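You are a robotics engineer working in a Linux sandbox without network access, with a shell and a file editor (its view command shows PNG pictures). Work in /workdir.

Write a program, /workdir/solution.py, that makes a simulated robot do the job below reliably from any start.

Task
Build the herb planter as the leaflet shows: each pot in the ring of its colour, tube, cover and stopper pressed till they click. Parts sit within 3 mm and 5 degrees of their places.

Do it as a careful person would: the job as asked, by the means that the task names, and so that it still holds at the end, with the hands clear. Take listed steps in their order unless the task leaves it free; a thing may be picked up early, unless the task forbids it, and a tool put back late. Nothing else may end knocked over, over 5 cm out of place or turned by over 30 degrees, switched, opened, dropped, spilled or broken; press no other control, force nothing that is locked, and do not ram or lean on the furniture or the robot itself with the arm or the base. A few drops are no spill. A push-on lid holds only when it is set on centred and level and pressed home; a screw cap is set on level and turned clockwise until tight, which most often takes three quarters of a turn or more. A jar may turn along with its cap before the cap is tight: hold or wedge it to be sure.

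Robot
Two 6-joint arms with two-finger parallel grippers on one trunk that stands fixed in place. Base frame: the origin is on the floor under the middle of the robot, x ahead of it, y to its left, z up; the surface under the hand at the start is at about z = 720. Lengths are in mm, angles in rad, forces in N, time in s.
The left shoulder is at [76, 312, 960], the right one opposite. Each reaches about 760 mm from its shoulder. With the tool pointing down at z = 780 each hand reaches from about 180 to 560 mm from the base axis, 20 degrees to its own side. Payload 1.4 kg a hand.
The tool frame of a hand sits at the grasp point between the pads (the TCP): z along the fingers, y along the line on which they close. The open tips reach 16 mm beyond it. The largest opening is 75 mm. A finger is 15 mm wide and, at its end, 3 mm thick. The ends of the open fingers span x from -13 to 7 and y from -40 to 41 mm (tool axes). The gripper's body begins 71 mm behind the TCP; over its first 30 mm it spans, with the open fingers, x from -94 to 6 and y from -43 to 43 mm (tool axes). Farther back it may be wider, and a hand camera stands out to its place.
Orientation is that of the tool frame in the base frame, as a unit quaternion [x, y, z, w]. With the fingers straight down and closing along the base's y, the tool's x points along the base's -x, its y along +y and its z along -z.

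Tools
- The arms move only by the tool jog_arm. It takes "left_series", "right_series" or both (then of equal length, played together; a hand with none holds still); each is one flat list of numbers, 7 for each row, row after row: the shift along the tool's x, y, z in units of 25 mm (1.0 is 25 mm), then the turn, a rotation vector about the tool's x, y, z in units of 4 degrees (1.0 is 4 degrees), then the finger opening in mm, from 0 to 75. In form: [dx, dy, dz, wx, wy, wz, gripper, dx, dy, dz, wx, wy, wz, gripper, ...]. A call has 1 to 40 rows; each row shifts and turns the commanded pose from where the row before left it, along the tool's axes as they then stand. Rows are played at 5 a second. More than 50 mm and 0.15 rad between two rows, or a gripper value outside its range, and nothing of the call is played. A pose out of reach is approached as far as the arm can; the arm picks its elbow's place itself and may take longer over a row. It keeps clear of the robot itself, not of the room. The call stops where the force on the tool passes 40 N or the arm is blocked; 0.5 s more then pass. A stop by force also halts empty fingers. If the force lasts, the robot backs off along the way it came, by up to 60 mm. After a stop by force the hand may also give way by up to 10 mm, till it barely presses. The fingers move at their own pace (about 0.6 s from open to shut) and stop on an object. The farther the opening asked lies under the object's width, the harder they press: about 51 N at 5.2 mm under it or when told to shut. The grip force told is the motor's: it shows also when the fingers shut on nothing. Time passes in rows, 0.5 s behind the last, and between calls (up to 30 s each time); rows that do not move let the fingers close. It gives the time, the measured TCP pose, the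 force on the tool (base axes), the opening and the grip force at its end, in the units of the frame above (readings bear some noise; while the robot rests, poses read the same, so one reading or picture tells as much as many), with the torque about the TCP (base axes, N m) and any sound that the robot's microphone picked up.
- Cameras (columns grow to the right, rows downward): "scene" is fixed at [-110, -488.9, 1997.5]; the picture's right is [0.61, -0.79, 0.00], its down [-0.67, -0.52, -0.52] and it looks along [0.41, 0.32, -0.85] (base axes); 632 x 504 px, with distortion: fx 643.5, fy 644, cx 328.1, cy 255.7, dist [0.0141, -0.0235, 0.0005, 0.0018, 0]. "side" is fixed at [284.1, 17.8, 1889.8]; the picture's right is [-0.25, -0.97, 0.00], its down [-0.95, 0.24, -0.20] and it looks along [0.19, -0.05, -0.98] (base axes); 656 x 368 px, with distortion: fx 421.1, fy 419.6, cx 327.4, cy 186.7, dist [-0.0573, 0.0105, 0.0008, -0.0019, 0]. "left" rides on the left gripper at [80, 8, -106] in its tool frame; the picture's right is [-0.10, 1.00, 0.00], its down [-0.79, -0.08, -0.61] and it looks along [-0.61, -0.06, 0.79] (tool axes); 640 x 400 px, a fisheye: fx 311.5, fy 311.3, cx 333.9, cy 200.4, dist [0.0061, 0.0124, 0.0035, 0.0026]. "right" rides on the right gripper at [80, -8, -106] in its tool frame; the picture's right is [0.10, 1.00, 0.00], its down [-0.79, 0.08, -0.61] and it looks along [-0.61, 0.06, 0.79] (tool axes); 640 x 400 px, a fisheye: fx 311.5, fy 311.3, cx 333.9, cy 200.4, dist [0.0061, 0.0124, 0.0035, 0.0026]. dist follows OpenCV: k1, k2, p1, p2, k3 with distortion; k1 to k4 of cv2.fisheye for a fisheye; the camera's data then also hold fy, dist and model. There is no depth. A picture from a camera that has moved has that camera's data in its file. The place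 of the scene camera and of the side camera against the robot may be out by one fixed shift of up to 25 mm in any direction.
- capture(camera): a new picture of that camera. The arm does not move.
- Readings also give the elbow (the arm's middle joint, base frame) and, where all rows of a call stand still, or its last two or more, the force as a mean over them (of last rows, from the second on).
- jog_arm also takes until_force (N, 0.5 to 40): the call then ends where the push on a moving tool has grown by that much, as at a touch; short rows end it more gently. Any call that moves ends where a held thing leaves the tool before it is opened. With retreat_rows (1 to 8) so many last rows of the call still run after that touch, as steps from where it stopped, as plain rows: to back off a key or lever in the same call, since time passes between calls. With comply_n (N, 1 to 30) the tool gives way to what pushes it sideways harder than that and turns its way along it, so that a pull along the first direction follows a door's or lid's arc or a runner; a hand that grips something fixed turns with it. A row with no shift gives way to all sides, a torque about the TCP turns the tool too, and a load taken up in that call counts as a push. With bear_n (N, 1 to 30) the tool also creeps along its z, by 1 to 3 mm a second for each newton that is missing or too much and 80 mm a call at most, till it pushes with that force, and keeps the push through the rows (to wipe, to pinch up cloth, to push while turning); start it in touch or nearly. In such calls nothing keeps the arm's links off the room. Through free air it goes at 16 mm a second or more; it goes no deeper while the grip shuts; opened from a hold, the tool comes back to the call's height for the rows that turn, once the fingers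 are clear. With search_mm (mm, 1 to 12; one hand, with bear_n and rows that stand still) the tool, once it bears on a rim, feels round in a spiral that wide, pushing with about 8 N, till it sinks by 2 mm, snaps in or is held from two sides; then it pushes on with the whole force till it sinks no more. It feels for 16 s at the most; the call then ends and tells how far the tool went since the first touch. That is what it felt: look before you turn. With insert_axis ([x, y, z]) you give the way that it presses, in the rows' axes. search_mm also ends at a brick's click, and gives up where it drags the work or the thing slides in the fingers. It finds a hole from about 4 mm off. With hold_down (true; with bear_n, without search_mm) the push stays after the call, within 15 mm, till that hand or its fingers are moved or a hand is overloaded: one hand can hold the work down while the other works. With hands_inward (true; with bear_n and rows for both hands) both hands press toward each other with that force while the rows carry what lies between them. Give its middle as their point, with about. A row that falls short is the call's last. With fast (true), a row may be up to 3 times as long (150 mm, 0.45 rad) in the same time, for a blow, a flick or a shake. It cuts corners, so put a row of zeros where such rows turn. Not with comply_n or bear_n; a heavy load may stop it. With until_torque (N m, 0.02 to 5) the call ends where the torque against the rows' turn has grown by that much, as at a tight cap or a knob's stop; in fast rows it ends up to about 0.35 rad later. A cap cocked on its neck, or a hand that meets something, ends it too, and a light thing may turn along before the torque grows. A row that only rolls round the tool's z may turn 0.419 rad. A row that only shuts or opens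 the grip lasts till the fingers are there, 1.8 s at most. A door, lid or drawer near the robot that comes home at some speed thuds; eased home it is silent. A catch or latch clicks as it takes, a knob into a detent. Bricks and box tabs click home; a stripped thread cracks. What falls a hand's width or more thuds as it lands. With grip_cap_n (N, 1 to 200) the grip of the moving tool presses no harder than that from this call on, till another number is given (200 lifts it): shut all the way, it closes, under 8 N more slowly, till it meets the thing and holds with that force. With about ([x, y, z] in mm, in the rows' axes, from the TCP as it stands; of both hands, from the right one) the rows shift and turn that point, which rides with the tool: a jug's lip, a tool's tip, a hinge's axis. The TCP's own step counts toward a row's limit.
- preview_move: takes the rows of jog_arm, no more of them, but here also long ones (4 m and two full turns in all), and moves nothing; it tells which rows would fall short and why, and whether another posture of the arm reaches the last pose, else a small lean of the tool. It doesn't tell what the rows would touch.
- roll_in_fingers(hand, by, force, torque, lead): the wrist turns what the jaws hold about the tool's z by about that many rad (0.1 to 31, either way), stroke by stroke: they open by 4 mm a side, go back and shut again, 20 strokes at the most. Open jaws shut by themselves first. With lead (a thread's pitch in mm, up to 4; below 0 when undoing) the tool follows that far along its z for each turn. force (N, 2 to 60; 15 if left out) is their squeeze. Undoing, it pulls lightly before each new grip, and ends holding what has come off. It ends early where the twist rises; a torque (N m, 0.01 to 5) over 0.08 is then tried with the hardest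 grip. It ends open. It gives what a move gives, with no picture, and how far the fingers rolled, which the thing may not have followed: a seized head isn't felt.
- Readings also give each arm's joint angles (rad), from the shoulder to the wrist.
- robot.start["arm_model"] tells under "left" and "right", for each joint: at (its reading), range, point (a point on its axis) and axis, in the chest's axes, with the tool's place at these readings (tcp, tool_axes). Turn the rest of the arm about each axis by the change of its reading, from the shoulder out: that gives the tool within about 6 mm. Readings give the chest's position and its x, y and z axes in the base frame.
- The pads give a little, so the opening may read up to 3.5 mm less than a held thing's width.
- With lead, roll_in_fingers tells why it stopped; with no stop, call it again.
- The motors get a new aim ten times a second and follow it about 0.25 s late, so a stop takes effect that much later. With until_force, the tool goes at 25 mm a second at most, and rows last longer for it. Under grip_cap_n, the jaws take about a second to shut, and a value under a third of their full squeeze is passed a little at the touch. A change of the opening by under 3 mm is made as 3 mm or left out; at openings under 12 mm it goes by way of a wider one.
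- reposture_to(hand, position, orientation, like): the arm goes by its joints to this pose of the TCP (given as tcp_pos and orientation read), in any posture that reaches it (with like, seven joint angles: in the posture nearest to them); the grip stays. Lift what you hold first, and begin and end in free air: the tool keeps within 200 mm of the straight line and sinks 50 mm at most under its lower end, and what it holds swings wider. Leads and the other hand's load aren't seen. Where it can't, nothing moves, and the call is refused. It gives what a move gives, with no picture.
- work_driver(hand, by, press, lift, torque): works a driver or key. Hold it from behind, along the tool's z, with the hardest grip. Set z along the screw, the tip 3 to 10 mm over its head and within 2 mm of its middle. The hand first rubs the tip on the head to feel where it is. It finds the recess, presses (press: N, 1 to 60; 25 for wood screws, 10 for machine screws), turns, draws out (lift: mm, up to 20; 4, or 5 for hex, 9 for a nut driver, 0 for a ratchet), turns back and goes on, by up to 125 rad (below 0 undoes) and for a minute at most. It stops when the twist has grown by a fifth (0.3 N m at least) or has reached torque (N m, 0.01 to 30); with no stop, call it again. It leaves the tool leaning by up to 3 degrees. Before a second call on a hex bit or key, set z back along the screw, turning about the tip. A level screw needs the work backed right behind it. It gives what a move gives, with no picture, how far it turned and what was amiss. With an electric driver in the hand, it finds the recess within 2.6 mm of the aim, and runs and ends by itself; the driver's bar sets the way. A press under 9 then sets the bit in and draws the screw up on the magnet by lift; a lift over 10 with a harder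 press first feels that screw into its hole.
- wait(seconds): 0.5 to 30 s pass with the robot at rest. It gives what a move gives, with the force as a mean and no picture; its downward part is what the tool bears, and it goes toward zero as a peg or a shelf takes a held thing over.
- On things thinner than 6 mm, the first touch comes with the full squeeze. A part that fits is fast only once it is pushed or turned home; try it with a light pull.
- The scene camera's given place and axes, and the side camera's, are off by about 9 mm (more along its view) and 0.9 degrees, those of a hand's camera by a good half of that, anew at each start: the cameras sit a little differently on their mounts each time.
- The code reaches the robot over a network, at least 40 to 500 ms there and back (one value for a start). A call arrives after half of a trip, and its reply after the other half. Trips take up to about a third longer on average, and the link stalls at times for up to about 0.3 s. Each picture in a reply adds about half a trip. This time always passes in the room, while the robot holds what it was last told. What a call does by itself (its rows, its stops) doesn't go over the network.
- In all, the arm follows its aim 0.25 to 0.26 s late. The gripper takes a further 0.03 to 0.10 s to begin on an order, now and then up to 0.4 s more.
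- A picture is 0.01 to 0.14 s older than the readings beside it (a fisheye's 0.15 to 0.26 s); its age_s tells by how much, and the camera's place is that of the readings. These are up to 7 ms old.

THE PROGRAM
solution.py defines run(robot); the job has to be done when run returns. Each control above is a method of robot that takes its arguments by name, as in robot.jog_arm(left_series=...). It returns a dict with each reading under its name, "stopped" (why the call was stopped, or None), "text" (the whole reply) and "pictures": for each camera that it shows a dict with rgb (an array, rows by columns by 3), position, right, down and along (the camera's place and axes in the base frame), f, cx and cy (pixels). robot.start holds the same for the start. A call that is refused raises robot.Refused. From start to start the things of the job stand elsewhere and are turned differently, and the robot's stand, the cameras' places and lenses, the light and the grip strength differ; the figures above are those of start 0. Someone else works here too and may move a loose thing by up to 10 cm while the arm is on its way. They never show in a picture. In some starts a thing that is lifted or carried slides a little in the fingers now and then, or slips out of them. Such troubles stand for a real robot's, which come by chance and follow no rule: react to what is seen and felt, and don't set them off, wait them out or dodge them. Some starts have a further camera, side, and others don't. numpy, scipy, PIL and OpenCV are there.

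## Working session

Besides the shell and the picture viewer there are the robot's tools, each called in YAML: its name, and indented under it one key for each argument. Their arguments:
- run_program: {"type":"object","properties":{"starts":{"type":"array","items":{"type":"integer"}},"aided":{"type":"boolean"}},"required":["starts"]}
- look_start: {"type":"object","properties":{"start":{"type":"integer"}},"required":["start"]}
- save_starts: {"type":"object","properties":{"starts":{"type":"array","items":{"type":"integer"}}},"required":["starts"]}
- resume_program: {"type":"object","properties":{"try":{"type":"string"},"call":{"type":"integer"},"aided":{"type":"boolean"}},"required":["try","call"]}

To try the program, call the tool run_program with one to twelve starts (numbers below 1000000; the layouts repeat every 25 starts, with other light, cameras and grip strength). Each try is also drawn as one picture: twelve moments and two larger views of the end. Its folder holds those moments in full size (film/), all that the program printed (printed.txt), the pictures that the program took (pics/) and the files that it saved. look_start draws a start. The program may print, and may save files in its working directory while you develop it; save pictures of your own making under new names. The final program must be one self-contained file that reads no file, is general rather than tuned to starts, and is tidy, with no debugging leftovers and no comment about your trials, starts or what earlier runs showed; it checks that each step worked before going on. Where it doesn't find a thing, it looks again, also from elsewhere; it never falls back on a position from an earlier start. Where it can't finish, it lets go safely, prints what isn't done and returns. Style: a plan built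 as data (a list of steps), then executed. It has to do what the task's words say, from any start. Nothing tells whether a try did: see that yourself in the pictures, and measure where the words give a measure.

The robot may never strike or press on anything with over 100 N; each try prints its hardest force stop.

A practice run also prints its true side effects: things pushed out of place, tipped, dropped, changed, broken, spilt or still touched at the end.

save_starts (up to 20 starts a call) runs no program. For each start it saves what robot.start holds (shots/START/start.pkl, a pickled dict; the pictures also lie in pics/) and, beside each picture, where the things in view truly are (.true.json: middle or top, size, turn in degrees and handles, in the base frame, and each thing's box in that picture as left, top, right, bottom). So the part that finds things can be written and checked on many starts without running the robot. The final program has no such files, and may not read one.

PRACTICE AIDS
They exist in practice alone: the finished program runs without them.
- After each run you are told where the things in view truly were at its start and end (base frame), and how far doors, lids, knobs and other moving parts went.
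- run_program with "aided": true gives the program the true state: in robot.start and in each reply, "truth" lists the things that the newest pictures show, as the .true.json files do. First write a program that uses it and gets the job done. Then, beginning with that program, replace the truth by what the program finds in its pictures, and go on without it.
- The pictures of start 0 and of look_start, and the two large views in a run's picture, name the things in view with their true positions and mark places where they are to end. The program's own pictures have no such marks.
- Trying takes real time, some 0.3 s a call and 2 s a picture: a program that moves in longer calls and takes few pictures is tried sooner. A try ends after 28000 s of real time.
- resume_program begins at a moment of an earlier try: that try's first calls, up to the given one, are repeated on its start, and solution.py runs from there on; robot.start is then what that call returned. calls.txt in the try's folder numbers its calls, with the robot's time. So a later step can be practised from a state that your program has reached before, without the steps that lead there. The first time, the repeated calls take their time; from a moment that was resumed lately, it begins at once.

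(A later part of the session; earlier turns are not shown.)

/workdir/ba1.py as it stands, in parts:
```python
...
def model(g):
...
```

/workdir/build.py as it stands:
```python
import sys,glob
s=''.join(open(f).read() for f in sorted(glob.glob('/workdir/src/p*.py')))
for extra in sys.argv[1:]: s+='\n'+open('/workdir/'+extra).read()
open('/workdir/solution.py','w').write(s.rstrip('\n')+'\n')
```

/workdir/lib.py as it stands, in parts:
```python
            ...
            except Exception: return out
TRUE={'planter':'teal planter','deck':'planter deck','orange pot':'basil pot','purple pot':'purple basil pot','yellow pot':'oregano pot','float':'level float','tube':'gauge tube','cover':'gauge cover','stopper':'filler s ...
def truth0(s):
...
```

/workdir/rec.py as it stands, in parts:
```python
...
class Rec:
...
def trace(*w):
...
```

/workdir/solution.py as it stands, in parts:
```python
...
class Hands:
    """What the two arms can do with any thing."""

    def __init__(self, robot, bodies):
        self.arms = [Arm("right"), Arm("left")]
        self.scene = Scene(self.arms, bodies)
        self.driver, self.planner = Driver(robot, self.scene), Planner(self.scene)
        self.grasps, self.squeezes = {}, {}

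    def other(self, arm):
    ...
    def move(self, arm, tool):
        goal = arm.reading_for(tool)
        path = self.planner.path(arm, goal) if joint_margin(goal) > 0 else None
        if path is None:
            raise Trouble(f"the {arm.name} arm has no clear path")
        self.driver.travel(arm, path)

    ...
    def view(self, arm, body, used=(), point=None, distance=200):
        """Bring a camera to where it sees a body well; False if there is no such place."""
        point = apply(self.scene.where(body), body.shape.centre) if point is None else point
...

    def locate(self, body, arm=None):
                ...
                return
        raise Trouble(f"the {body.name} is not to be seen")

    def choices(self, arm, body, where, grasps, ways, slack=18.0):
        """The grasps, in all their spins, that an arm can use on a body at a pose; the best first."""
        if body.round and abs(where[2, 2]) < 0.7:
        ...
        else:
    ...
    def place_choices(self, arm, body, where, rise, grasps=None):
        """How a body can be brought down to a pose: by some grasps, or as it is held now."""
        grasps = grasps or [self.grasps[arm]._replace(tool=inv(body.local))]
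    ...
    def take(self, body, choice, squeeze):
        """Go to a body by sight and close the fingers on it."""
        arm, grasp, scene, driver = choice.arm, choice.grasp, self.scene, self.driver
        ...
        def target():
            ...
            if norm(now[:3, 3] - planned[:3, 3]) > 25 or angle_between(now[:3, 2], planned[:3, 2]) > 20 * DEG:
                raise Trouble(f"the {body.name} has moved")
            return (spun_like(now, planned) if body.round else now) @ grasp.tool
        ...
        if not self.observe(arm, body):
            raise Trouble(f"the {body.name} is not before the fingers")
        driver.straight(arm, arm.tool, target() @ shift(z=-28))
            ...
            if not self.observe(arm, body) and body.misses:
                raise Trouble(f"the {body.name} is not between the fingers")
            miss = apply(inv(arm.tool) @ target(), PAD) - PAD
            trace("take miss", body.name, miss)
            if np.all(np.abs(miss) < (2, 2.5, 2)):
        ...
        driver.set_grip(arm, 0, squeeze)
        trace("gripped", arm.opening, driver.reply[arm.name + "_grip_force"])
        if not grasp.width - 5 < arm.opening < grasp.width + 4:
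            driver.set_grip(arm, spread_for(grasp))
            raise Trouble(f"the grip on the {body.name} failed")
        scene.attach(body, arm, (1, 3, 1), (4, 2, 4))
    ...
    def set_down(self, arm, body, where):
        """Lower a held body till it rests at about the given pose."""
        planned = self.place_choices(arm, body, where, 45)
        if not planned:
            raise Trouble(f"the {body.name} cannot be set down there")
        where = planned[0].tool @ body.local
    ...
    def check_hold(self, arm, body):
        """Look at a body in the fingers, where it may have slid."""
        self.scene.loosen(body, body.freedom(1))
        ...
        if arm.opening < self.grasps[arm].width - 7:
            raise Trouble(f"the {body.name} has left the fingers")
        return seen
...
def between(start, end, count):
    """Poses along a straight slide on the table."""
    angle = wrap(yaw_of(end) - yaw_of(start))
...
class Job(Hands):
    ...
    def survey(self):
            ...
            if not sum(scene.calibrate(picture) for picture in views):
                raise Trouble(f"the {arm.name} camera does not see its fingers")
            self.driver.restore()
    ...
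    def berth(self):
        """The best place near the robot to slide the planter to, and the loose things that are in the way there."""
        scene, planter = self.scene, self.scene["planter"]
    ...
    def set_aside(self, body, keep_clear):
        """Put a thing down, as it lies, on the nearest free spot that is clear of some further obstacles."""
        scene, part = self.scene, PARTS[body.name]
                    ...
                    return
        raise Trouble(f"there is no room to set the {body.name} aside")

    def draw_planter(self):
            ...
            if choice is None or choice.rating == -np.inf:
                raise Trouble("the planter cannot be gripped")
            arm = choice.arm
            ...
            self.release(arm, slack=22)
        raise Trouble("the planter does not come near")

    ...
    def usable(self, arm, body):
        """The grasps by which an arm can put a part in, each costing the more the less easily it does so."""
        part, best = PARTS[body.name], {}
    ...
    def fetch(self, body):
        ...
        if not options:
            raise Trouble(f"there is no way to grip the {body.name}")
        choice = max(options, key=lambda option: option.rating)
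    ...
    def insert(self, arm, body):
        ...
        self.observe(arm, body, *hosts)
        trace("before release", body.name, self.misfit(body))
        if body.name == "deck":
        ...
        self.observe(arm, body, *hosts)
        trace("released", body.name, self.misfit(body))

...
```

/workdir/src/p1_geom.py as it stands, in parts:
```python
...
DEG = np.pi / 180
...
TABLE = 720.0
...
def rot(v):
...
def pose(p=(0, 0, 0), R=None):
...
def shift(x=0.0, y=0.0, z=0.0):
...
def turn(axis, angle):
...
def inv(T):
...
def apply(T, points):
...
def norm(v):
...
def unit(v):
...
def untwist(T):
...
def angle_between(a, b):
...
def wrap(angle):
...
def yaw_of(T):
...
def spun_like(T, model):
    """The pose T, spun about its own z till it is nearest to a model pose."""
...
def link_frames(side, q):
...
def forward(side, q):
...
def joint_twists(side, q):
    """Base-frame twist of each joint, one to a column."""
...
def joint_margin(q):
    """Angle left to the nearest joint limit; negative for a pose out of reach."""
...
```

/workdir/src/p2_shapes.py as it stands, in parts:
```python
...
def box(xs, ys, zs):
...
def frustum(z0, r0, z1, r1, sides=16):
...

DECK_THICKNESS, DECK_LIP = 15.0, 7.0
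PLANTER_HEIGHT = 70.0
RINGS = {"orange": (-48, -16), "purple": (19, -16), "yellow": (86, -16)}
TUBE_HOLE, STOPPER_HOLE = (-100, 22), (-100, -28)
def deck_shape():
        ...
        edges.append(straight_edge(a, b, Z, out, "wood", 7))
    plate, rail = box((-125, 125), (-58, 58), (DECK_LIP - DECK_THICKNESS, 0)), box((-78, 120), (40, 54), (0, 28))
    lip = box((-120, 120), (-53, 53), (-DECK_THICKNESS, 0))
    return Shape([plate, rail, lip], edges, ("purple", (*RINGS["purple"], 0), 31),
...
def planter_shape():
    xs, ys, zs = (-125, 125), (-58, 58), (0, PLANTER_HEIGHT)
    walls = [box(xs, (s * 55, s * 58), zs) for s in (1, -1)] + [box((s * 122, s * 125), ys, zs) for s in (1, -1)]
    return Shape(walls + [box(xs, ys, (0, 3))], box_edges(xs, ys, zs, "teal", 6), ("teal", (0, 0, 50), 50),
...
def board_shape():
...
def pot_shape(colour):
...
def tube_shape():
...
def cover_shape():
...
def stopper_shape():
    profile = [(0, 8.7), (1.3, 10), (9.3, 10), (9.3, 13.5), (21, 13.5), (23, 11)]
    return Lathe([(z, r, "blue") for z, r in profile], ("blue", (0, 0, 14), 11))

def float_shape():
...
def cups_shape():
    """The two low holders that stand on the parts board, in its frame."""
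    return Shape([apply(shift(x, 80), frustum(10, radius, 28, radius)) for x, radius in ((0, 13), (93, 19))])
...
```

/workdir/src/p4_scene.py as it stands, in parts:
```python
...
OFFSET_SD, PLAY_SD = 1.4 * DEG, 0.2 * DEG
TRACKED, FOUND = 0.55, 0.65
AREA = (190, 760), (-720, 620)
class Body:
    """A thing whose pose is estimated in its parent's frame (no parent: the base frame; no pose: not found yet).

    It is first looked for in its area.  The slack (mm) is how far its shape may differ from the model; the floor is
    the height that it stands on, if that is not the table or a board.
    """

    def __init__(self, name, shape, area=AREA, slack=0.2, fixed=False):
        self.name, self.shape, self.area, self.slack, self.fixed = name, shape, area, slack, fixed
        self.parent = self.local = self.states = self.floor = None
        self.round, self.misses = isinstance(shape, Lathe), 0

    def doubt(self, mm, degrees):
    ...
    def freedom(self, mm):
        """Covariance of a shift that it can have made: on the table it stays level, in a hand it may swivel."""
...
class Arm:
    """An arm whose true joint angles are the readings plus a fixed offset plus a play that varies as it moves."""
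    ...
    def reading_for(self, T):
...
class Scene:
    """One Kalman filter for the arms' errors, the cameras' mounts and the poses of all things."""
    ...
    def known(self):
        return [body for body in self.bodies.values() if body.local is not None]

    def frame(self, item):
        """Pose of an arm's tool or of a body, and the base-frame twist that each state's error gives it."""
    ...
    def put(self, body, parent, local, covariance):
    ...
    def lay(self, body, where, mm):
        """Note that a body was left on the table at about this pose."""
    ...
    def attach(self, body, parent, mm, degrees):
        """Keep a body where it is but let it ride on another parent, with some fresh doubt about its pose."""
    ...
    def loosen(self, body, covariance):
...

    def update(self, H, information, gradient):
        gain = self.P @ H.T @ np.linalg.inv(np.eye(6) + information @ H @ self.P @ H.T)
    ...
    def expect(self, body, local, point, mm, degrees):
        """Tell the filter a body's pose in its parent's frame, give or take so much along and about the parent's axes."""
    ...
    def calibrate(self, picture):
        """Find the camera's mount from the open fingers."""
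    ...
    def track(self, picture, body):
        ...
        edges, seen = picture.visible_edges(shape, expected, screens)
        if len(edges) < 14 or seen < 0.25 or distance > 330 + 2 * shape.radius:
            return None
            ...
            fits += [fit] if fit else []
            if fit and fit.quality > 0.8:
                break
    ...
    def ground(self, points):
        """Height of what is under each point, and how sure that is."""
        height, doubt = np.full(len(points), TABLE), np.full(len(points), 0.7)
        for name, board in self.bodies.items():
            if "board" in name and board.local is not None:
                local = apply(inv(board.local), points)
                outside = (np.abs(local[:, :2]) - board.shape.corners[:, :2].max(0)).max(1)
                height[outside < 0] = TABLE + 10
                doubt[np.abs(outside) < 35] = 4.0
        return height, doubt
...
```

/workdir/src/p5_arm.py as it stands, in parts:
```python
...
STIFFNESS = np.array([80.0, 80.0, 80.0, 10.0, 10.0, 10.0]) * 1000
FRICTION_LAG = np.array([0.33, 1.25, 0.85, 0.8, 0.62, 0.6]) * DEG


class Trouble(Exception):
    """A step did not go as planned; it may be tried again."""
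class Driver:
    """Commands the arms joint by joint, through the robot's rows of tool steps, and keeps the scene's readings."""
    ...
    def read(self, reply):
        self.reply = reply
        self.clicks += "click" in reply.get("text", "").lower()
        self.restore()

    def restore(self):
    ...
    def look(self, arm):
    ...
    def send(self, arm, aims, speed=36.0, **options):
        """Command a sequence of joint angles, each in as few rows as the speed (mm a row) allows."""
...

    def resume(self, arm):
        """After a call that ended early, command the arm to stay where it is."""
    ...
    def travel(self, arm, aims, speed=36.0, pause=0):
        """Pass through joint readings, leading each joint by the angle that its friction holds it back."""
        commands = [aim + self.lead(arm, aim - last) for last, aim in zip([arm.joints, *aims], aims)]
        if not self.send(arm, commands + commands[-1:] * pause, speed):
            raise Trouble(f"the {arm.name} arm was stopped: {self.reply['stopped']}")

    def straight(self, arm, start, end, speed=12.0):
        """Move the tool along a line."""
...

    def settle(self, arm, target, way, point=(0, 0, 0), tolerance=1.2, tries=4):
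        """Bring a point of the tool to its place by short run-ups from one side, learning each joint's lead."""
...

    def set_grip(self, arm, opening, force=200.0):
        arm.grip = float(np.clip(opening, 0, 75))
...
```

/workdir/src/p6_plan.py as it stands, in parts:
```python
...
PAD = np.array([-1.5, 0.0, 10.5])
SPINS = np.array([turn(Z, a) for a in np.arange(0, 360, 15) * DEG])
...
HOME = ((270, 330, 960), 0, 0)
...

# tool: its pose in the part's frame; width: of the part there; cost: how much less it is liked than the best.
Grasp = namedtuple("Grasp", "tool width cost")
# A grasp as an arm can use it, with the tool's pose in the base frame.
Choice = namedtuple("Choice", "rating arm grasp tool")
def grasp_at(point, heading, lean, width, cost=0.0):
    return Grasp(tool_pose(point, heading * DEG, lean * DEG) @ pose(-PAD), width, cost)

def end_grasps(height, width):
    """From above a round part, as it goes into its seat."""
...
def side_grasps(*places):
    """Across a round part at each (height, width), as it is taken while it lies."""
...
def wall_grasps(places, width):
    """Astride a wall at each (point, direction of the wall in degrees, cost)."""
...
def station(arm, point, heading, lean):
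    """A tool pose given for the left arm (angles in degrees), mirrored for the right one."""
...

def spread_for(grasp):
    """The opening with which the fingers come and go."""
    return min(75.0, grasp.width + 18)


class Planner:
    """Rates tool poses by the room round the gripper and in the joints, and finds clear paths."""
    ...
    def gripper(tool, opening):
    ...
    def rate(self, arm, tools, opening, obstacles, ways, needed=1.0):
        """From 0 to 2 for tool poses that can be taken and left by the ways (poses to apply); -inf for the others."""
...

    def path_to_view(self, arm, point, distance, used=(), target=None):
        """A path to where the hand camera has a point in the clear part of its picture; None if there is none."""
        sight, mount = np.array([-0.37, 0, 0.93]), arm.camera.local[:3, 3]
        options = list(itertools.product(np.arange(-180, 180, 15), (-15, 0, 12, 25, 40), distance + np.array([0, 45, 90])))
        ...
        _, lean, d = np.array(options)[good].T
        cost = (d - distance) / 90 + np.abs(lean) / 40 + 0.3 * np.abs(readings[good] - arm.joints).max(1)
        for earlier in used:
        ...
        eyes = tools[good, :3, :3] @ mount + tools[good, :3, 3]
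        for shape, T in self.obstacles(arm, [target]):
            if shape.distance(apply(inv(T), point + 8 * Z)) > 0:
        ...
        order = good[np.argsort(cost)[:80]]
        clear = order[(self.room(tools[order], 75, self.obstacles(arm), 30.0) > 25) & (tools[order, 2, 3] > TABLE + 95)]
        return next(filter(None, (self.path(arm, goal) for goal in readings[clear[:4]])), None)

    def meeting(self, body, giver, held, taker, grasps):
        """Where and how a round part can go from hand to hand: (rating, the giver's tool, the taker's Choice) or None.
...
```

```bash
cd /workdir && cp -r src src_v1 && python - <<'EOF'
import re
def sub(f,a,b,n=1):
    s=open(f).read(); assert s.count(a)>=1,(f,a); open(f,'w').write(s.replace(a,b) if n==0 else s.replace(a,b,n))
f='src/p2_shapes.py'
sub(f,"DECK_THICKNESS, DECK_LIP = 15.0, 7.0","DECK_THICKNESS, DECK_LIP = 16.0, 8.0")
sub(f,"box((-78, 120), (40, 54), (0, 28))","box((-78, 120), (40, 54), (0, 26.5))")
sub(f,"lip = box((-120, 120), (-53, 53), (-DECK_THICKNESS, 0))","lip = box((-118, 118), (-51, 51), (-DECK_THICKNESS, 0))")
sub(f,"(s * 55, s * 58)","(s * 52, s * 58)")
sub(f,"(s * 122, s * 125)","(s * 119, s * 125)")
sub(f,"""("blue", (0, 0, 14), 11))""","""("blue", (0, 0, 14), 11), stands_on_top=True)""")
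f='src/p4_scene.py'
sub(f,"TRACKED, FOUND = 0.55, 0.65","TRACKED, FOUND, SURE = 0.55, 0.65, 0.8")
sub(f,"""    It is first looked for in its area.  The slack (mm) is how far its shape may differ from the model; the floor is
    the height that it stands on, if that is not the table or a board.
    \"\"\"

    def __init__(self, name, shape, area=AREA, slack=0.2, fixed=False):
        self.name, self.shape, self.area, self.slack, self.fixed = name, shape, area, slack, fixed
        self.parent = self.local = self.states = self.floor = None
        self.round, self.misses = isinstance(shape, Lathe), 0
""","""    It is first looked for in its area.  The slack (mm) is how far its shape may differ from the model.  The floor is
    the height that it stands on, if that is known; the top is the height at which it bears other things, if it does.
    \"\"\"

    def __init__(self, name, shape, area=AREA, slack=0.2, fixed=False, floor=None, top=None):
        self.name, self.shape, self.area, self.slack = name, shape, area, slack
        self.fixed, self.floor, self.top = fixed, floor, top
        self.parent = self.local = self.states = None
        self.round, self.misses = isinstance(shape, Lathe), 0

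    @property
    def placed(self):
        return self.local is not None and (not isinstance(self.parent, Body) or self.parent.placed)
""")
sub(f,"if body.local is not None]\n\n    def frame","if body.placed]\n\n    def frame")
sub(f,"""    def update(self, H,""","""    def strain(self, arm):
        \"\"\"Note that an arm has met or left a load, which changes its play.\"\"\"
        play = slice(arm.states.start + 6, arm.states.stop)
        self.P[play, play] += np.eye(6) * (0.6 * PLAY_SD) ** 2

    def update(self, H,""")
sub(f,"seen < 0.25 or","seen < (0.12 if body.parent else 0.25) or")
sub(f,"if fit and fit.quality > 0.8:","if fit and fit.quality > SURE:")
sub(f,"""        for name, board in self.bodies.items():
            if "board" in name and board.local is not None:
                local = apply(inv(board.local), points)
                outside = (np.abs(local[:, :2]) - board.shape.corners[:, :2].max(0)).max(1)
                height[outside < 0] = TABLE + 10
""","""        for body in self.known():
            if body.top:
                local = apply(inv(self.where(body)), points)
                outside = (np.abs(local[:, :2]) - body.shape.corners[:, :2].max(0)).max(1)
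                height[outside < 0] = body.top
""")

f='src/p5_arm.py'
sub(f,"FRICTION_LAG = np.array([0.33, 1.25, 0.85, 0.8, 0.62, 0.6]) * DEG\n","FRICTION_LAG = np.array([0.33, 1.25, 0.85, 0.8, 0.62, 0.6]) * DEG\nALL_JOINTS, SIDEWAYS_JOINTS = np.ones(6, bool), np.array([1, 0, 0, 0, 1, 1], bool)\n")
sub(f,"""        self.clicks += "click" in reply.get("text", "").lower()
""","""        self.clicks += any(sound in str(reply.get("heard")) for sound in ("snap", "click"))
        if reply.get("heard") or reply.get("stopped"):
            trace("heard/stopped", reply.get("heard"), reply.get("stopped"))
""")
s=open(f).read()
a=s.index("    def settle("); b=s.index("    def set_grip(")
s=s[:a]+'''    def settle(self, arm, target, way, points, tolerance, tries=4, joints=ALL_JOINTS):
        """Bring points of the tool to their places by short run-ups from one side, learning each joint's lead."""
        goal = arm.reading_for(target)
        run_up = goal - arm.reading_for(pose(-8 * way) @ target)
        if np.isnan(run_up).any():
            raise Trouble(f"the {arm.name} arm cannot reach")
        sign = np.where(run_up >= -0.05 * DEG, 1, -1)
        run_up = sign * np.clip(np.abs(run_up), 0.7 * DEG, 3 * DEG)
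        moving, side = ALL_JOINTS, ((sign < 0) * 1, np.arange(6))
        for _ in range(tries):
            back, lead = goal - run_up + self.lead(arm, -sign), self.lead(arm, sign)
            aims = [back, back, goal - run_up / 2 + lead, goal + lead, goal + lead]
            self.must_send(arm, [np.where(moving, aim, arm.command) for aim in aims])
            self.rest()
            error = goal - arm.joints
            lead = lead + 0.55 * np.clip(error, -DEG, DEG) * moving
            self.leads[arm][side] = np.clip(lead, sign * FRICTION_LAG - 1.2 * DEG, sign * FRICTION_LAG + 1.2 * DEG)
            miss = apply(target, points) - apply(forward(arm.side, goal - error * joints + arm.correction), points)
            trace("settle", arm.name, np.degrees(error), miss.ravel()[:3])
            if norm(miss - 0.5 * np.multiply.outer(miss @ way, way)).max() < tolerance and np.abs(error * joints).max() < 0.8 * DEG:
                break
            moving = joints & (np.abs(error) > np.array([0.06, 0.13, 0.15, 0.15, 0.12, 0.2]) * DEG)

    def plunge(self, arm, target, above, below):
        """Come straight down through a pose in one smooth move.  The sideways joints stay as they were lined up."""
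        aims = arm.reading_for(np.array([shift(z=z) @ target for z in np.linspace(above, -below, int(above + below) // 6)]))
        if np.isnan(aims).any():
            raise Trouble(f"the {arm.name} arm cannot reach")
        motion = aims[-1] - aims[0]
        commands = [aims[0] + self.lead(arm, -motion)] * 2 + [aim + self.lead(arm, motion) for aim in [*aims, aims[-1]]]
        self.must_send(arm, [np.where(SIDEWAYS_JOINTS, arm.command, command) for command in commands])
        self.rest()

    def push(self, arm, target, point, force):
        """Command a pose plus the joint deflections that give a force at a point (both in the base frame)."""
        aim = arm.reading_for(target) + joint_twists(arm.side, arm.joints).T @ np.r_[force, np.cross(point, force)] / STIFFNESS
        if np.isnan(aim).any():
            raise Trouble(f"the {arm.name} arm cannot reach")
        self.travel(arm, [aim], speed=8, pause=1)
        self.rest()

    def relax(self, arm):
        """Let the arm stay where it is without pushing or pulling."""
        self.send(arm, [arm.joints + self.lead(arm, 0)], speed=12)

'''+s[b:]
s=s.replace('''        if not self.send(arm, commands + commands[-1:] * pause, speed):
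            raise Trouble(f"the {arm.name} arm was stopped: {self.reply['stopped']}")
''','''        self.must_send(arm, commands + commands[-1:] * pause, speed)
''')
s=s.replace('''    def resume(self, arm):''','''    def must_send(self, arm, aims, speed=36.0):
        if not self.send(arm, aims, speed):
            raise Trouble(f"the {arm.name} arm was stopped on its way")

    def resume(self, arm):''')
open(f,'w').write(s)

f='src/p6_plan.py'
sub(f,"""# tool: its pose in the part's frame; width: of the part there; cost: how much less it is liked than the best.
Grasp = namedtuple("Grasp", "tool width cost")""","""# tool: its pose in the part's frame; width: of the part there; opening: with which the fingers come;
# cost: how much less it is liked than the best.
Grasp = namedtuple("Grasp", "tool width opening cost")""")
sub(f,"@ pose(-PAD), width, cost)","@ pose(-PAD), width, min(75.0, width + 18), cost)")
sub(f,'''def spread_for(grasp):
    """The opening with which the fingers come and go."""
    return min(75.0, grasp.width + 18)
''','''def narrowed(grasps, slack, cost=0.0):
    return [grasp._replace(opening=grasp.width + slack, cost=grasp.cost + cost) for grasp in grasps]
''')
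sub(f,"spread_for(grasp)","grasp.opening")
sub(f,'''    def path_to_view(self, arm, point, distance, used=(), target=None):
        """A path to where the hand camera has a point in the clear part of its picture; None if there is none."""
''','''    def path_to_view(self, arm, point, distance, used, target, slant=0, keep_clear=()):
        """A path to where the hand camera has a point in the clear part of its picture; None if there is none.

        The view should differ from the used ones and the tool lean by about the slant (degrees).
        """
''')
sub(f,"np.abs(lean) / 40 + 0.3","np.abs(lean - slant) / 40 + 0.3")
sub(f,"for shape, T in self.obstacles(arm, [target]):","for shape, T in [*self.obstacles(arm, [target]), *keep_clear]:")
sub(f,"""        clear = order[(self.room(tools[order], 75, self.obstacles(arm), 30.0) > 25) & (tools[order, 2, 3] > TABLE + 95)]
""","""        room = self.room(tools[order], 75, [*self.obstacles(arm), *keep_clear], 30.0)
        clear = order[(room > 25) & (tools[order, 2, 3] > TABLE + 95)]
""")
EOF
cat > src/p7_hands.py <<'EOF'
# ------------------------------------------------------------------------------------ looking, taking, letting go

# Places (x, y, z), headings and leans (degrees) from which the left camera sees its half of the table.
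SURVEY = (((300, 300, 930), 0, -10), ((420, 220, 900), -80, 0), ((420, 380, 900), 80, 0), ((450, 300, 890), 0, 10),
          ((330, 130, 920), -35, 0))
WIDER_SURVEY = (((520, 150, 930), -110, 10), ((560, 330, 940), 20, 35), ((380, 480, 930), 120, 0), ((400, 40, 960), 30, 5),
                ((260, 200, 930), -100, 0), ((520, 60, 960), -30, 40))


def backed_off(mm):
    return lambda tools: tools @ shift(z=-mm)


def raised(mm):
    return lambda tools: shift(z=mm) @ tools


class Hands:
    """What the two arms can do with any thing."""

    def __init__(self, robot, bodies):
        self.arms = [Arm("right"), Arm("left")]
        self.scene = Scene(self.arms, bodies)
        self.driver, self.planner = Driver(robot, self.scene), Planner(self.scene)
        self.grasps, self.squeezes, self.picture = {}, {}, None

    def other(self, arm):
        return self.arms[arm is self.arms[0]]

    def move(self, arm, tool):
        goal = arm.reading_for(tool)
        path = self.planner.path(arm, goal) if joint_margin(goal) > 0 else None
        if path is None:
            raise Trouble(f"the {arm.name} arm has no clear path")
        self.driver.travel(arm, path)

    def park(self, arm):
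        home = station(arm, *HOME)
        if norm(arm.tool[:3, 3] - home[:3, 3]) > 40:
            self.move(arm, home)

    # ---- looking

    def observe(self, arm, *wanted):
        """Take a picture and follow all that it shows; tells how well the first wanted thing is seen, from 0 to 1."""
        self.picture = picture = self.driver.look(arm)
        marks = {}
        for body in sorted((body for body in self.scene.known() if body.shape.key), key=lambda body: body not in wanted):
            marks[body] = self.scene.track(picture, body)
            if marks[body] is not None:
                body.misses = 0 if marks[body] else body.misses + 1
        trace("observe", arm.name, {b.name: m and round(float(m), 2) for b, m in marks.items() if m is not None or b in wanted})
        return marks.get(wanted[0]) or 0

    def sweep(self, arm, stations):
        self.park(self.other(arm))
        pictures = []
        for place in stations:
            goal = arm.reading_for(station(arm, *place))
            path = self.planner.path(arm, goal) if joint_margin(goal) > 0.05 else None
            if path:
                self.driver.travel(arm, path)
                pictures.append(self.driver.look(arm))
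        return pictures

    def search(self, pictures, body, area=AREA):
        found = self.scene.search(pictures, body, area)
        self.driver.restore()
        body.misses *= not found
        trace("search", body.name, found, found and self.scene.where(body)[:3, 2:].T.ravel())
        return found

    def view(self, arm, body, used, distance, point=None, **wishes):
        """Bring a camera to where it sees a body well; False if there is no such place."""
        point = apply(self.scene.where(body), body.shape.centre) if point is None else point
        path = self.planner.path_to_view(arm, point, distance, used, body, **wishes)
        if path:
            self.driver.travel(arm, path)
        return bool(path)

    def locate(self, body):
        """Make sure of a thing's pose from several sides; if it isn't there, look round for it in ever wider circles."""
        arms = sorted(self.arms, key=lambda arm: arm in self.grasps)
        if body.placed:
            centre = apply(self.scene.where(body), body.shape.centre)
            arms.sort(key=lambda arm: -arm.side * centre[1] + 900 * (arm in self.grasps))
            self.park(arms[1])
            used, pictures, marks = [], [], []
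            while len(used) < 3 and self.view(arms[0], body, used, 170 + body.shape.radius / 2):
                used.append(arms[0].tool)
                marks.append(self.observe(arms[0], body))
                pictures.append(self.picture)
                if sum(mark > (SURE if body.round and not body.parent else 0) for mark in marks) == 2:
                    return
            seen = any(marks) and not body.misses
            if seen and body.parent or self.search(pictures, body, centre[:2, None] + [-150, 150]) or seen:
                return
        for stations, arm in itertools.product((SURVEY, WIDER_SURVEY), arms):
            if self.search(self.sweep(arm, stations), body):
                return
        raise Trouble(f"the {body.name} is not to be seen")

    # ---- taking

    def choices(self, arm, body, where, grasps, ways, without=()):
        """The grasps, in all their spins, that an arm can use on a body at a pose; the best first."""
        if body.round and abs(where[2, 2]) < 0.7:
            where = where @ turn(Z, np.arctan2(where[2, 1], where[2, 0]))
        spins = SPINS if body.round else np.eye(4)[None]
        obstacles = self.planner.obstacles(arm, [body, self.other(arm), *without])
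        found = []
        for grasp in grasps:
            tools = where @ spins @ grasp.tool
            tools = tools[np.abs(tools[:, 2, 1]) < 0.3]
            if len(tools):
                ratings = self.planner.rate(arm, tools, grasp.opening, obstacles, ways)
                found += [Choice(rating - grasp.cost - 2 * abs(tool[2, 1]), arm, grasp, tool)
                          for rating, tool in zip(ratings, tools) if rating > -np.inf]
        return sorted(found, key=lambda choice: -choice.rating)

    def pick_choices(self, arm, body, grasps, without=()):
        """How a body can be picked up: with the fingers wide open or, where there is no room for that, less so."""
        return self.choices(arm, body, self.scene.where(body), grasps + narrowed(grasps, 10, 0.9),
                            (backed_off(55), raised(60)), without)

    def place_choices(self, arm, body, where, rise, grasps=None):
        """How a body can be brought down to a pose: by some grasps, or as it is held now."""
        grasps = grasps or [self.grasps[arm]._replace(tool=inv(body.local))]
        return self.choices(arm, body, where, narrowed(grasps, 7), (backed_off(30), raised(rise)))

    def take(self, body, choice, squeeze):
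        """Go to a body by sight and close the fingers on it."""
        arm, grasp, scene, driver = choice.arm, choice.grasp, self.scene, self.driver
        planned = choice.tool @ inv(grasp.tool)

        def target():
            now = scene.where(body)
            if norm(now[:3, 3] - planned[:3, 3]) > 25 or angle_between(now[:3, 2], planned[:3, 2]) > 20 * DEG:
                raise Trouble(f"the {body.name} has moved")
            return (spun_like(now, planned) if body.round else now) @ grasp.tool

        arm.grip = grasp.opening
        self.move(arm, target() @ shift(z=-55))
        if not self.observe(arm, body):
            raise Trouble(f"the {body.name} is not before the fingers")
        driver.straight(arm, arm.tool, target() @ shift(z=-28))
        if not self.observe(arm, body) and body.misses:
            raise Trouble(f"the {body.name} is not before the fingers")
        for _ in range(3):
            driver.straight(arm, arm.tool, target() @ shift(z=-8))
            driver.settle(arm, target(), target()[:3, 2], PAD, 1.6)
            if not self.observe(arm, body) and body.misses:
                raise Trouble(f"the {body.name} is not between the fingers")
            miss = apply(inv(arm.tool) @ target(), PAD) - PAD
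            trace("take miss", body.name, miss)
            if np.all(np.abs(miss) < (2, 2.5, 2)):
                break
        driver.set_grip(arm, 0, squeeze)
        trace("gripped", arm.opening, driver.reply[arm.name + "_grip_force"])
        if not max(1.5, grasp.width - 5) < arm.opening < grasp.width + 4:
            driver.set_grip(arm, grasp.opening)
            raise Trouble(f"the grip on the {body.name} failed")
        scene.attach(body, arm, (1, 3, 1), (4, 2, 4))
        scene.expect(body, inv(grasp.tool), PAD, (30, 0.3, 30), (1.5, 60, 1.5))
        self.grasps[arm], self.squeezes[body] = grasp, squeeze

    def lift(self, arm, mm):
        self.driver.straight(arm, arm.tool, shift(z=mm) @ arm.tool)

    def holds(self, arm):
        return arm in self.grasps and arm.opening > max(1.5, self.grasps[arm].width - 7)

    def check_hold(self, arm, body, *others):
        """Look at a body in the fingers, where it may have slid."""
        self.scene.loosen(body, body.freedom(1))
        seen = self.observe(arm, body, *others)
        trace("in hand", body.name, seen, untwist(self.grasps[arm].tool @ (spun_like(body.local, inv(self.grasps[arm].tool)) if body.round else body.local)))
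        if not self.holds(arm):
            raise Trouble(f"the {body.name} has left the fingers")
        return seen

    def hand_over(self, body, grasps):
        """Pass a held body to the other hand, which takes it by one of the grasps; False if they cannot meet."""
        giver = body.parent
        taker = self.other(giver)
        found = self.planner.meeting(body, giver, self.grasps[giver]._replace(tool=inv(body.local)), taker, grasps)
        if found is None:
            return False
        _, offer, choice = found
        trace("meeting", found[0], offer[:3].T.ravel(), choice.tool[:3].T.ravel())
        self.park(taker)
        self.move(giver, offer)
        self.check_hold(giver, body)
        self.take(body, choice._replace(tool=giver.tool @ inv(offer) @ choice.tool), self.squeezes[body])
        self.release(giver, body, (12,))
        self.park(giver)
        self.check_hold(taker, body)
        return True

    # ---- letting go

    def release(self, arm, body, slacks=(20, 13, 7)):
        """Open the fingers as far as there is room and draw them back."""
        width, obstacles = self.grasps.pop(arm).width, self.planner.obstacles(arm, [body])
        slack = next((slack for slack in slacks if self.planner.room(arm.tool[None], width + slack, obstacles)[0] > 2), slacks[-1])
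        self.driver.relax(arm)
        self.driver.set_grip(arm, width + slack)
        self.scene.strain(arm)
        self.driver.straight(arm, arm.tool, arm.tool @ shift(z=-50))

    def set_down(self, arm, body, where):
        """Lower a held body till it rests at about the given pose."""
        planned = self.place_choices(arm, body, where, 45)
        if not planned:
            raise Trouble(f"the {body.name} cannot be set down there")
        where = planned[0].tool @ body.local

        def tool(height):
            return shift(z=height) @ where @ inv(body.local)

        self.move(arm, tool(45))
        self.check_hold(arm, body)
        self.driver.straight(arm, arm.tool, tool(12))
        self.driver.straight(arm, tool(12), tool(-5), speed=5)
        self.driver.rest()
        self.scene.lay(body, where, 5)
        self.release(arm, body)

    def free_spots(self, body, attitude, near, keep_clear=()):
        """Poses in which a body with an attitude rests clear of all else on the table or a board, the nearest first."""
        scene = self.scene
        attitude = pose(-apply(attitude, body.shape.centre)) @ attitude
        points = apply(attitude, body.shape.points)
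        obstacles = [(other.shape, scene.where(other)) for other in scene.known()
                     if other is not body and "board" not in other.name] + list(keep_clear)
        spots = box(np.arange(320, 590, 15), np.arange(-500, 340, 15), (0,))
        for spot in spots[np.argsort(norm(spots[:, :2] - near[:2]))]:
            support = scene.ground(spot + frustum(0, 32, 0, 0, 8))[0]
            if np.ptp(support) == 0 and scene.ground(points + spot)[0].max() <= support[0] < TABLE + 20:
                where = pose(spot + Z * (support[0] - points[:, 2].min())) @ attitude
                if self.planner.gaps(where[None], body.shape.points, obstacles, False)[0] > (25 if body.round else 8):
                    yield where

    def put_down(self, arm):
        """Set what a hand holds down on a free spot, in any way that it can rest."""
        body = self.planner.carried(arm)[0]
        attitudes = [turn(Z, yaw) @ rest for rest, yaws in body.shape.rests for yaw in yaws[::1 + len(yaws) // 8]]
        spots = [itertools.islice(self.free_spots(body, attitude, np.array([400, 260 * arm.side])), 0, 120, 12)
                 for attitude in attitudes]
        for where in itertools.chain.from_iterable(itertools.zip_longest(*spots)):
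            if where is not None and self.place_choices(arm, body, where, 45):
                self.park(self.other(arm))
                self.set_down(arm, body, where)
                return
        raise Trouble(f"there is no place to put the {body.name} down")

    def recover(self):
        """After trouble: note what has fallen out of a hand, and bring the hands into free air."""
        scene, driver = self.scene, self.driver
        driver.rest()
        for arm in list(self.grasps):
            carried = self.planner.carried(arm)
            if not carried:
                self.release(arm, None, (12,))
            elif not self.holds(arm):
                body, _ = carried[0], self.grasps.pop(arm)
                where = scene.where(body)
                point = apply(where, body.shape.centre)
                rest = spun_like(body.shape.rests[0][0], where)
                scene.lay(body, pose((*point[:2], scene.ground(point[None])[0][0])) @ rest, 10)
                body.misses = 1
        for arm in sorted(self.arms, key=lambda arm: arm in self.grasps):
            if self.planner.room(arm.tool[None], arm.opening, self.planner.obstacles(arm), 30.0)[0] < 25 or arm in self.grasps:
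                driver.straight(arm, arm.tool, shift(z=45) @ arm.tool if arm in self.grasps else arm.tool @ shift(z=-45))

EOF
cat > src/p8_job.py <<'EOF'
# ------------------------------------------------------------------------------------------------- the job

# host, seat: the part's place.  entry: how far above it the part begins to go in.  tips: its points that go in first.
# tight: it has little play there.  clicks: it has to be pressed home.  squeeze: N.
# grasps: to put it in with; other_grasps: only to pick it up with.
Part = namedtuple("Part", "host seat entry tips tight clicks squeeze grasps other_grasps")
ORIGIN = np.zeros((1, 3))
PARTS = {
    "deck": Part("planter", shift(z=PLANTER_HEIGHT + DECK_THICKNESS - DECK_LIP), DECK_LIP,
                 box((-118, 118), (-51, 51), (-DECK_THICKNESS,)), True, False, 200,
                 wall_grasps([((x, 47, 14), 0, abs(x - 5) / 40) for x in (5, -20, 30)], 14), []),
    "stopper": Part("deck", shift(*STOPPER_HOLE, -9.3), 9.3, ORIGIN, True, True, 200, end_grasps(18.5, 27), side_grasps((15, 27))),
    "tube": Part("deck", shift(*TUBE_HOLE, -60), 60, ORIGIN, True, True, 200, end_grasps(70, 32),
                 side_grasps((35, 26), (22, 26), (46, 26), (10, 26))),
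    "float": Part("tube", shift(z=2.5), 83.5, ORIGIN, True, False, 18, end_grasps(92, 14), side_grasps((20, 17))),
    "cover": Part("tube", shift(z=75), 11, ORIGIN, True, True, 200, end_grasps(33, 34), side_grasps((14, 34), (22, 34))),
    **{colour + " pot": Part("deck", shift(*ring, -42), 42, ORIGIN, False, False, 20, end_grasps(52, 54),
                             side_grasps((28, 43.5), (51, 54))) for colour, ring in RINGS.items()},
}
PLANTER_GRASPS = wall_grasps([((x, s * 55, 54), 0, abs(x) / 150) for x in (-70, 0, 70) for s in (1, -1)]
                             + [((s * 122, y, 54), 90, 0.6) for y in (-30, 0, 30) for s in (1, -1)], 6)
HOVER, GUIDING_FORCE, PRESS_FORCE = 20, 12, 30
Misfit = namedtuple("Misfit", "aside up angle")


def things():
    return [
        Body("pot board", board_shape(), ((330, 640), (50, 450)), slack=0.8, fixed=True, floor=TABLE, top=TABLE + 10),
        Body("parts board", board_shape(), ((330, 640), (-600, -150)), slack=0.8, fixed=True, floor=TABLE, top=TABLE + 10),
        Body("planter", planter_shape(), slack=0.7, floor=TABLE),
        Body("cups", cups_shape(), fixed=True),
        Body("deck", deck_shape()),
        *(Body(colour + " pot", pot_shape(colour), slack=0.4) for colour in RINGS),
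        Body("float", float_shape(), slack=0.3),
        Body("cover", cover_shape()),
        Body("tube", tube_shape(), ((250, 760), (-650, -130))),
        Body("stopper", stopper_shape()),
    ]


def between(start, end, count):
    """Poses along a straight slide on the table."""
    angle = wrap(yaw_of(end) - yaw_of(start))
    return np.array([pose(start[:3, 3] + (end - start)[:3, 3] * t, rot(Z * angle * t) @ start[:3, :3])
                     for t in np.linspace(0, 1, count)])


class Job(Hands):
    def __init__(self, robot):
        super().__init__(robot, things())
        self.clicked = set()

    def survey(self):
        scene, pictures = self.scene, []
        for arm in self.arms:
            arm.grip = 75.0
            views = self.sweep(arm, SURVEY)
            if not sum(scene.calibrate(picture) for picture in views):
                raise Trouble(f"the {arm.name} camera does not see its fingers")
            self.driver.restore()
            pictures += views
        for body in scene.bodies.values():
            if body.shape.key:
                self.search(pictures, body, body.area)
            elif scene["parts board"].placed:
                scene.put(body, scene["parts board"], np.eye(4), 0)
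        for body in scene.bodies.values():
            if not body.placed and not body.fixed:
                self.locate(body)

    # ---- bringing the planter within easy reach

    def berth(self):
        """The best place near the robot to slide the planter to, and the loose things that are in the way there."""
        scene, planter = self.scene, self.scene["planter"]
        start = scene.where(planter)
        others = [body for body in scene.known() if body is not planter]
        fronts = [apply(body.local, body.shape.corners)[:, 0].min() for body in others if "board" in body.name]
        edge = max(fronts, default=start[0, 3] - 215) - 45
        rim = planter.shape.points[planter.shape.points[:, 2] < 45]
        options = []
        for yaw, x, y in itertools.product((-90 * DEG, yaw_of(start)), (375, 395, 415, 440), range(-130, 110, 12)):
            goal = pose((x, y, TABLE), rot(Z * yaw))
            if apply(goal, planter.shape.corners)[:, 0].min() > edge:
                cost = (x - 375) / 50 + abs(y + 10) / 200 + 0.3 * abs(wrap(yaw - yaw_of(start))) + 0.5 * abs(wrap(yaw + 90 * DEG))
                options.append((cost, goal))
        best = (np.inf, None, [])
        for cost, goal in sorted(options, key=lambda option: option[0]):
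            if cost > best[0]:
                break
            blockers = []
            for body in others:
                gaps = self.planner.gaps(between(start, goal, 9), rim, [(body.shape, scene.where(body))], False, 50.0)
                if body.fixed:
                    cost += 0.05 * max(0, 15 - gaps[1:].min()) + 100 * (gaps[1:].min() < min(2, gaps[0] - 1))
                elif gaps[1:].min() < min(6, gaps[0] - 1) or gaps[-1] < 6:
                    cost += 3
                    blockers.append(body)
                else:
                    cost += (50 - gaps[-1]) / 60 + 0.05 * max(0, 15 - gaps[1:].min())
            best = min(best, (cost, goal, blockers), key=lambda option: option[0])
        trace("berth", best[0], start[:3, 3], yaw_of(start) / DEG, best[1][:3, 3], yaw_of(best[1]) / DEG, [b.name for b in best[2]])
        return best[1:]

    def set_aside(self, body, keep_clear):
        """Put a thing down, as it lies, on the nearest free spot that is clear of some further obstacles."""
        part = PARTS[body.name]
        self.locate(body)
        start = self.scene.where(body)
        picks = [choice for arm in self.arms for choice in self.pick_choices(arm, body, part.grasps + part.other_grasps)]
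        picks = sorted(picks, key=lambda choice: -choice.rating)[:12]
        for where in itertools.islice(self.free_spots(body, start, apply(start, body.shape.centre), keep_clear), 60):
            for choice in picks:
                if self.place_choices(choice.arm, body, where, 45, [choice.grasp]):
                    self.pick_up(body, choice)
                    self.set_down(choice.arm, body, where)
                    self.locate(body)
                    return
        raise Trouble(f"there is no room to set the {body.name} aside")

    def slide_planter(self, goal):
        scene, planter = self.scene, self.scene["planter"]
        track, options = between(scene.where(planter), goal, 16), []
        for arm in self.arms:
            obstacles = self.planner.obstacles(arm, [planter, self.other(arm)])
            for choice in self.pick_choices(arm, planter, PLANTER_GRASPS):
                ratings = self.planner.rate(arm, track[5::5] @ choice.grasp.tool, 20, obstacles, [backed_off(50)])
                options.append(choice._replace(rating=choice.rating + ratings.min()))
        choice = max(options, key=lambda option: option.rating, default=None)
        if choice is None or choice.rating == -np.inf:
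            raise Trouble("the planter cannot be gripped")
        arm = choice.arm
        self.park(self.other(arm))
        self.take(planter, choice, 200)
        try:
            aims = arm.reading_for(between(scene.where(planter), goal, 16)[1:] @ inv(planter.local))
            self.driver.travel(arm, list(aims[joint_margin(aims) > 0]), speed=14, pause=2)
        finally:
            self.driver.rest()
            now = scene.where(planter)
            scene.lay(planter, pose((*now[:2, 3], TABLE), rot(Z * yaw_of(now))), 8)
            self.release(arm, planter)

    def draw_planter(self):
        scene, planter = self.scene, self.scene["planter"]
        for arm in list(self.grasps):
            self.put_down(arm)
        for _ in range(6):
            self.locate(planter)
            start = scene.where(planter)
            if apply(start, planter.shape.corners)[:, 0].max() < 505 and abs(start[1, 3] + 10) < 140:
                return
            goal, blockers = self.berth()
            if blockers:
                self.set_aside(blockers[0], [(planter.shape, T) for T in between(start, goal, 16)])
            else:
                self.slide_planter(goal)
        raise Trouble("the planter does not come near")

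    # ---- fetching the parts

    def seat(self, body):
        part = PARTS[body.name]
        return self.scene.where(self.scene[part.host]) @ part.seat

    def misfit(self, body):
        """How far a part's tips are from their places, sideways and upward, and by which angle it is off."""
        off, tips = inv(self.seat(body)) @ self.scene.where(body), PARTS[body.name].tips
        miss = apply(off, tips) - tips
        angle = angle_between(off[:3, 2], Z) if body.round else norm(untwist(off)[3:])
        return Misfit(norm(miss[:, :2]).max(), miss[:, 2].max(), angle)

    def sits(self, body):
        aside, up, angle = self.misfit(body)
        return not body.misses and max(aside, abs(up)) < 3 and angle < 5 * DEG and (body in self.clicked or not PARTS[body.name].clicks)

    def usable(self, arm, body):
        """The grasps by which an arm can put a part in, each costing the more the less easily it does so."""
        part, grasps = PARTS[body.name], []
        for grasp in part.grasps:
            choices = self.place_choices(arm, body, self.seat(body), part.entry + 30, [grasp])
            grasps += [grasp._replace(cost=2 - choice.rating) for choice in choices[:1]]
        return grasps

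    def pick_up(self, body, choice):
        part = PARTS[body.name]
        self.park(self.other(choice.arm))
        self.take(body, choice, part.squeeze)
        self.lift(choice.arm, 50 + part.entry * (self.misfit(body).aside < 10))
        self.check_hold(choice.arm, body)

    def best_pick(self, body, without=()):
        """The best way to pick a part up so that it can be put in, at once or after changing hands; or None."""
        part = PARTS[body.name]
        usable = {arm: self.usable(arm, body) for arm in self.arms}
        direct = [choice for arm in self.arms for choice in self.pick_choices(arm, body, usable[arm], without)]
        options = sorted(direct, key=lambda choice: -choice.rating)[:1]
        if body.round and not (options and options[0].rating > 0):
            picks = [choice for arm in self.arms for choice in self.pick_choices(arm, body, part.other_grasps + part.grasps, without)]
            tried = set()
            for choice in sorted(picks, key=lambda choice: -choice.rating):
                taker = self.other(choice.arm)
                if len(tried) < (6 if options else 16) and (choice.arm, id(choice.grasp.tool)) not in tried and usable[taker]:
                    tried.add((choice.arm, id(choice.grasp.tool)))
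                    found = self.planner.meeting(body, choice.arm, choice.grasp, taker, usable[taker])
                    trace("option", choice.arm.name, round(choice.rating, 2), choice.grasp.tool[:3, 2:].T.ravel(), found and round(found[0], 2))
                    if found:
                        options.append(choice._replace(rating=choice.rating + found[0] - 5))
        return max(options, key=lambda option: option.rating, default=None)

    def fetch(self, body):
        """Pick a part up.  Where there is no other room, the fingers may nudge a part that lies beside it."""
        lying = [other for other in self.scene.known() if other.round and not other.parent and abs(other.local[2, 2]) < 0.5]
        choice = self.best_pick(body) or self.best_pick(body, lying)
        if choice is None:
            raise Trouble(f"there is no way to grip the {body.name}")
        trace("fetch", body.name, choice.arm.name, choice.rating, choice.grasp.opening - choice.grasp.width, choice.tool[:3].T.ravel())
        self.pick_up(body, choice)

    # ---- putting the parts in

    def over_seat(self, body, height, like=None):
        """The tool's pose that holds a part at a height over its seat."""
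        seat = self.seat(body)
        if body.round:
            seat = spun_like(seat, self.scene.where(body) if like is None else like)
        return seat @ shift(z=height) @ inv(body.local)

    def watch(self, body, lookers):
        """Look at a held part and its host with some cameras."""
        host = self.scene[PARTS[body.name].host]
        self.check_hold(lookers[0], body, host)
        for arm in lookers[1:]:
            self.observe(arm, body, host)
        base = self.scene["planter" if body.name == "deck" else "deck"]
        if base.misses >= len(lookers):
            raise Trouble(f"the {base.name} is not where it was")

    def enter(self, arm, body, lookers):
        """Get a held part started in its seat by light touches, correcting the aim by sight after each miss."""
        part, driver = PARTS[body.name], self.driver
        outward = unit((arm.tool[:3, 3] - link_frames(arm.side, arm.joints)[0][:3, 3]) * [1, 1, 0])
        bias = 0.0
        for attempt in range(12):
            spiral = 0.3 * max(0, attempt - 3) * rot(Z * 2.4 * attempt) @ X
            aim = pose(bias * outward + spiral) @ self.over_seat(body, part.entry)
            driver.settle(arm, shift(z=HOVER) @ aim, -Z, apply(body.local, part.tips), 0.8 if part.tight else 1.5, joints=SIDEWAYS_JOINTS)
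            driver.plunge(arm, aim, HOVER + 4, 9)
            drift = (apply(arm.tool, body.local[:3, 3]) - apply(aim, body.local[:3, 3])) @ outward
            before = (inv(self.seat(body)) @ self.scene.where(body))[:3, 3] - Z * part.entry
            self.scene.strain(arm)
            self.watch(body, lookers)
            trace("peck", body.name, attempt, "drift %.1f" % drift, before, (inv(self.seat(body)) @ self.scene.where(body))[:3, 3] - Z * part.entry,
                  np.array(self.misfit(body)) / [1, 1, DEG] - [0, part.entry, 0], driver.reply[arm.name + "_force"])
            if self.misfit(body).up < part.entry - 4:
                return
            bias = np.clip(bias - 0.6 * (drift + bias), -4, 4)
            self.lift(arm, HOVER)
            self.scene.strain(arm)
        raise Trouble(f"the {body.name} does not go in")

    def drive_home(self, arm, body):
        """Lower a part that has entered its seat, pushing harder where it stops short, till it rests or clicks."""
        part, driver = PARTS[body.name], self.driver
        clicks, force, height = driver.clicks, 0, self.misfit(body).up
        while force <= (PRESS_FORCE if part.clicks and height < 8 else GUIDING_FORCE):
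            driver.push(arm, self.over_seat(body, max(height - 16, -4)), self.scene.where(body)[:3, 3], -force * Z)
            last, height = height, self.misfit(body).up
            trace("home", body.name, force, np.array(self.misfit(body)) / [1, 1, DEG], driver.reply[arm.name + "_force"])
            if driver.clicks > clicks if part.clicks else height < 1:
                break
            force += 6 * (height > last - 2.5)
        if force:
            driver.push(arm, self.over_seat(body, height + 0.15 * force - 2), ORIGIN[0], 0 * Z)
        self.scene.strain(arm)

    def insert(self, arm, body, planned):
        scene, part, helper = self.scene, PARTS[body.name], self.other(arm)
        self.park(helper)
        self.move(arm, self.over_seat(body, part.entry + 30, planned @ body.local))
        self.watch(body, [arm])
        lookers = [arm]
        if part.tight:
            room = [piece for height in (0, part.entry) for piece in self.planner.gripper(self.over_seat(body, height), 75)]
            mouth = apply(self.seat(body), part.tips.mean(0) + Z * part.entry)
            lookers += [helper] * self.view(helper, body, [arm.tool], 200 + body.shape.radius / 2, mouth, slant=30, keep_clear=room)
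        self.driver.straight(arm, arm.tool, self.over_seat(body, part.entry + HOVER))
        self.watch(body, lookers)
        clicks = self.driver.clicks
        self.enter(arm, body, lookers)
        if self.driver.clicks == clicks:
            self.drive_home(arm, body)
        self.watch(body, lookers)
        trace("before release", body.name, np.array(self.misfit(body)) / [1, 1, DEG])
        if part.clicks and self.driver.clicks > clicks:
            self.clicked.add(body)
        elif part.clicks or self.misfit(body).up > 4:
            self.lift(arm, part.entry)
            raise Trouble(f"the {body.name} does not go home")
        scene.attach(body, scene[part.host], 1.5, 60 / body.shape.radius)
        self.release(arm, body)
        for looker in lookers:
            self.observe(looker, body, scene[part.host])
        trace("released", body.name, np.array(self.misfit(body)) / [1, 1, DEG])

    def join_deck_and_planter(self):
        """From now on the planter is followed by way of the deck, which shows better."""
        scene, deck, planter = self.scene, self.scene["deck"], self.scene["planter"]
        scene.attach(deck, None, 0, 0)
        scene.attach(planter, deck, 0.3, 0.1)
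        planter.fixed, deck.floor = True, TABLE + PLANTER_HEIGHT - DECK_LIP
        deck.top = deck.floor + DECK_THICKNESS
        scene.expect(deck, pose((*deck.local[:2, 3], deck.top), rot(Z * yaw_of(deck.local))), ORIGIN[0], (50, 50, 0.5), (0.2, 0.2, 20))

    def fit(self, name):
        """Bring a part to its seat from wherever it is now."""
        scene, body, part = self.scene, self.scene[name], PARTS[name]
        base = scene["planter" if name == "deck" else "deck"]
        for _ in range(8):
            if base.misses > 0:
                self.locate(base)
            if body.parent in self.arms:
                arm = body.parent
                choices = self.place_choices(arm, body, self.seat(body), part.entry + 30)
                if choices:
                    self.insert(arm, body, choices[0].tool)
                elif not (body.round and self.hand_over(body, self.usable(self.other(arm), body))):
                    self.put_down(arm)
            elif not self.sits(body):
                self.locate(body)
                if not self.sits(body):
                    self.fetch(body)
            else:
                if name == "deck":
                    self.join_deck_and_planter()
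                return
        raise Trouble(f"the {name} does not come to sit")

    def clear_away(self):
        """Put down whatever is still held and take the hands out of the way."""
        for arm in list(self.grasps):
            self.put_down(arm)
        for arm in self.arms:
            self.park(arm)


EOF
cat > src/p9_run.py <<'EOF'
# ------------------------------------------------------------------------------------------------- the plan

Step = namedtuple("Step", "title action arguments")
ATTEMPTS = 6
PLAN = [
    Step("find the things", Job.survey, ()),
    Step("draw the planter near", Job.draw_planter, ()),
    Step("lay the deck into the planter", Job.fit, ("deck",)),
    Step("press the stopper in", Job.fit, ("stopper",)),
    Step("press the tube in", Job.fit, ("tube",)),
    Step("stand the float in the tube", Job.fit, ("float",)),
    Step("press the cover on", Job.fit, ("cover",)),
    Step("set the orange pot in its ring", Job.fit, ("orange pot",)),
    Step("set the purple pot in its ring", Job.fit, ("purple pot",)),
    Step("set the yellow pot in its ring", Job.fit, ("yellow pot",)),
]
LAST_STEP = Step("take the hands away", Job.clear_away, ())


def carry_out(job, step):
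    """Do a step, trying again after trouble; tells whether it got done."""
    for attempt in range(ATTEMPTS):
        try:
            if attempt:
                job.recover()
            step.action(job, *step.arguments)
            trace("DONE", step.title)
            return True
        except (Trouble, job.driver.robot.Refused) as trouble:
            trace("TROUBLE", step.title, trouble)
            print(f"{step.title}: {trouble}")
    return False


def run(robot):
    job, steps = Job(robot), list(PLAN)
    while steps and carry_out(job, steps[0]):
        steps.pop(0)
    if not carry_out(job, LAST_STEP):
        steps.append(LAST_STEP)
    print("Not done: " + "; ".join(step.title for step in steps) if steps else "The planter is built.")
EOF
cat > t_job.py <<'EOF'
_run=run
def run(robot):
    import time
    t=time.time()
    try: _run(Rec(robot))
    finally: trace('real time',round(time.time()-t),'cpu',round(time.process_time()))
EOF
python build.py rec.py t_job.py && python -c "import solution"
```

```text
(no output)
```

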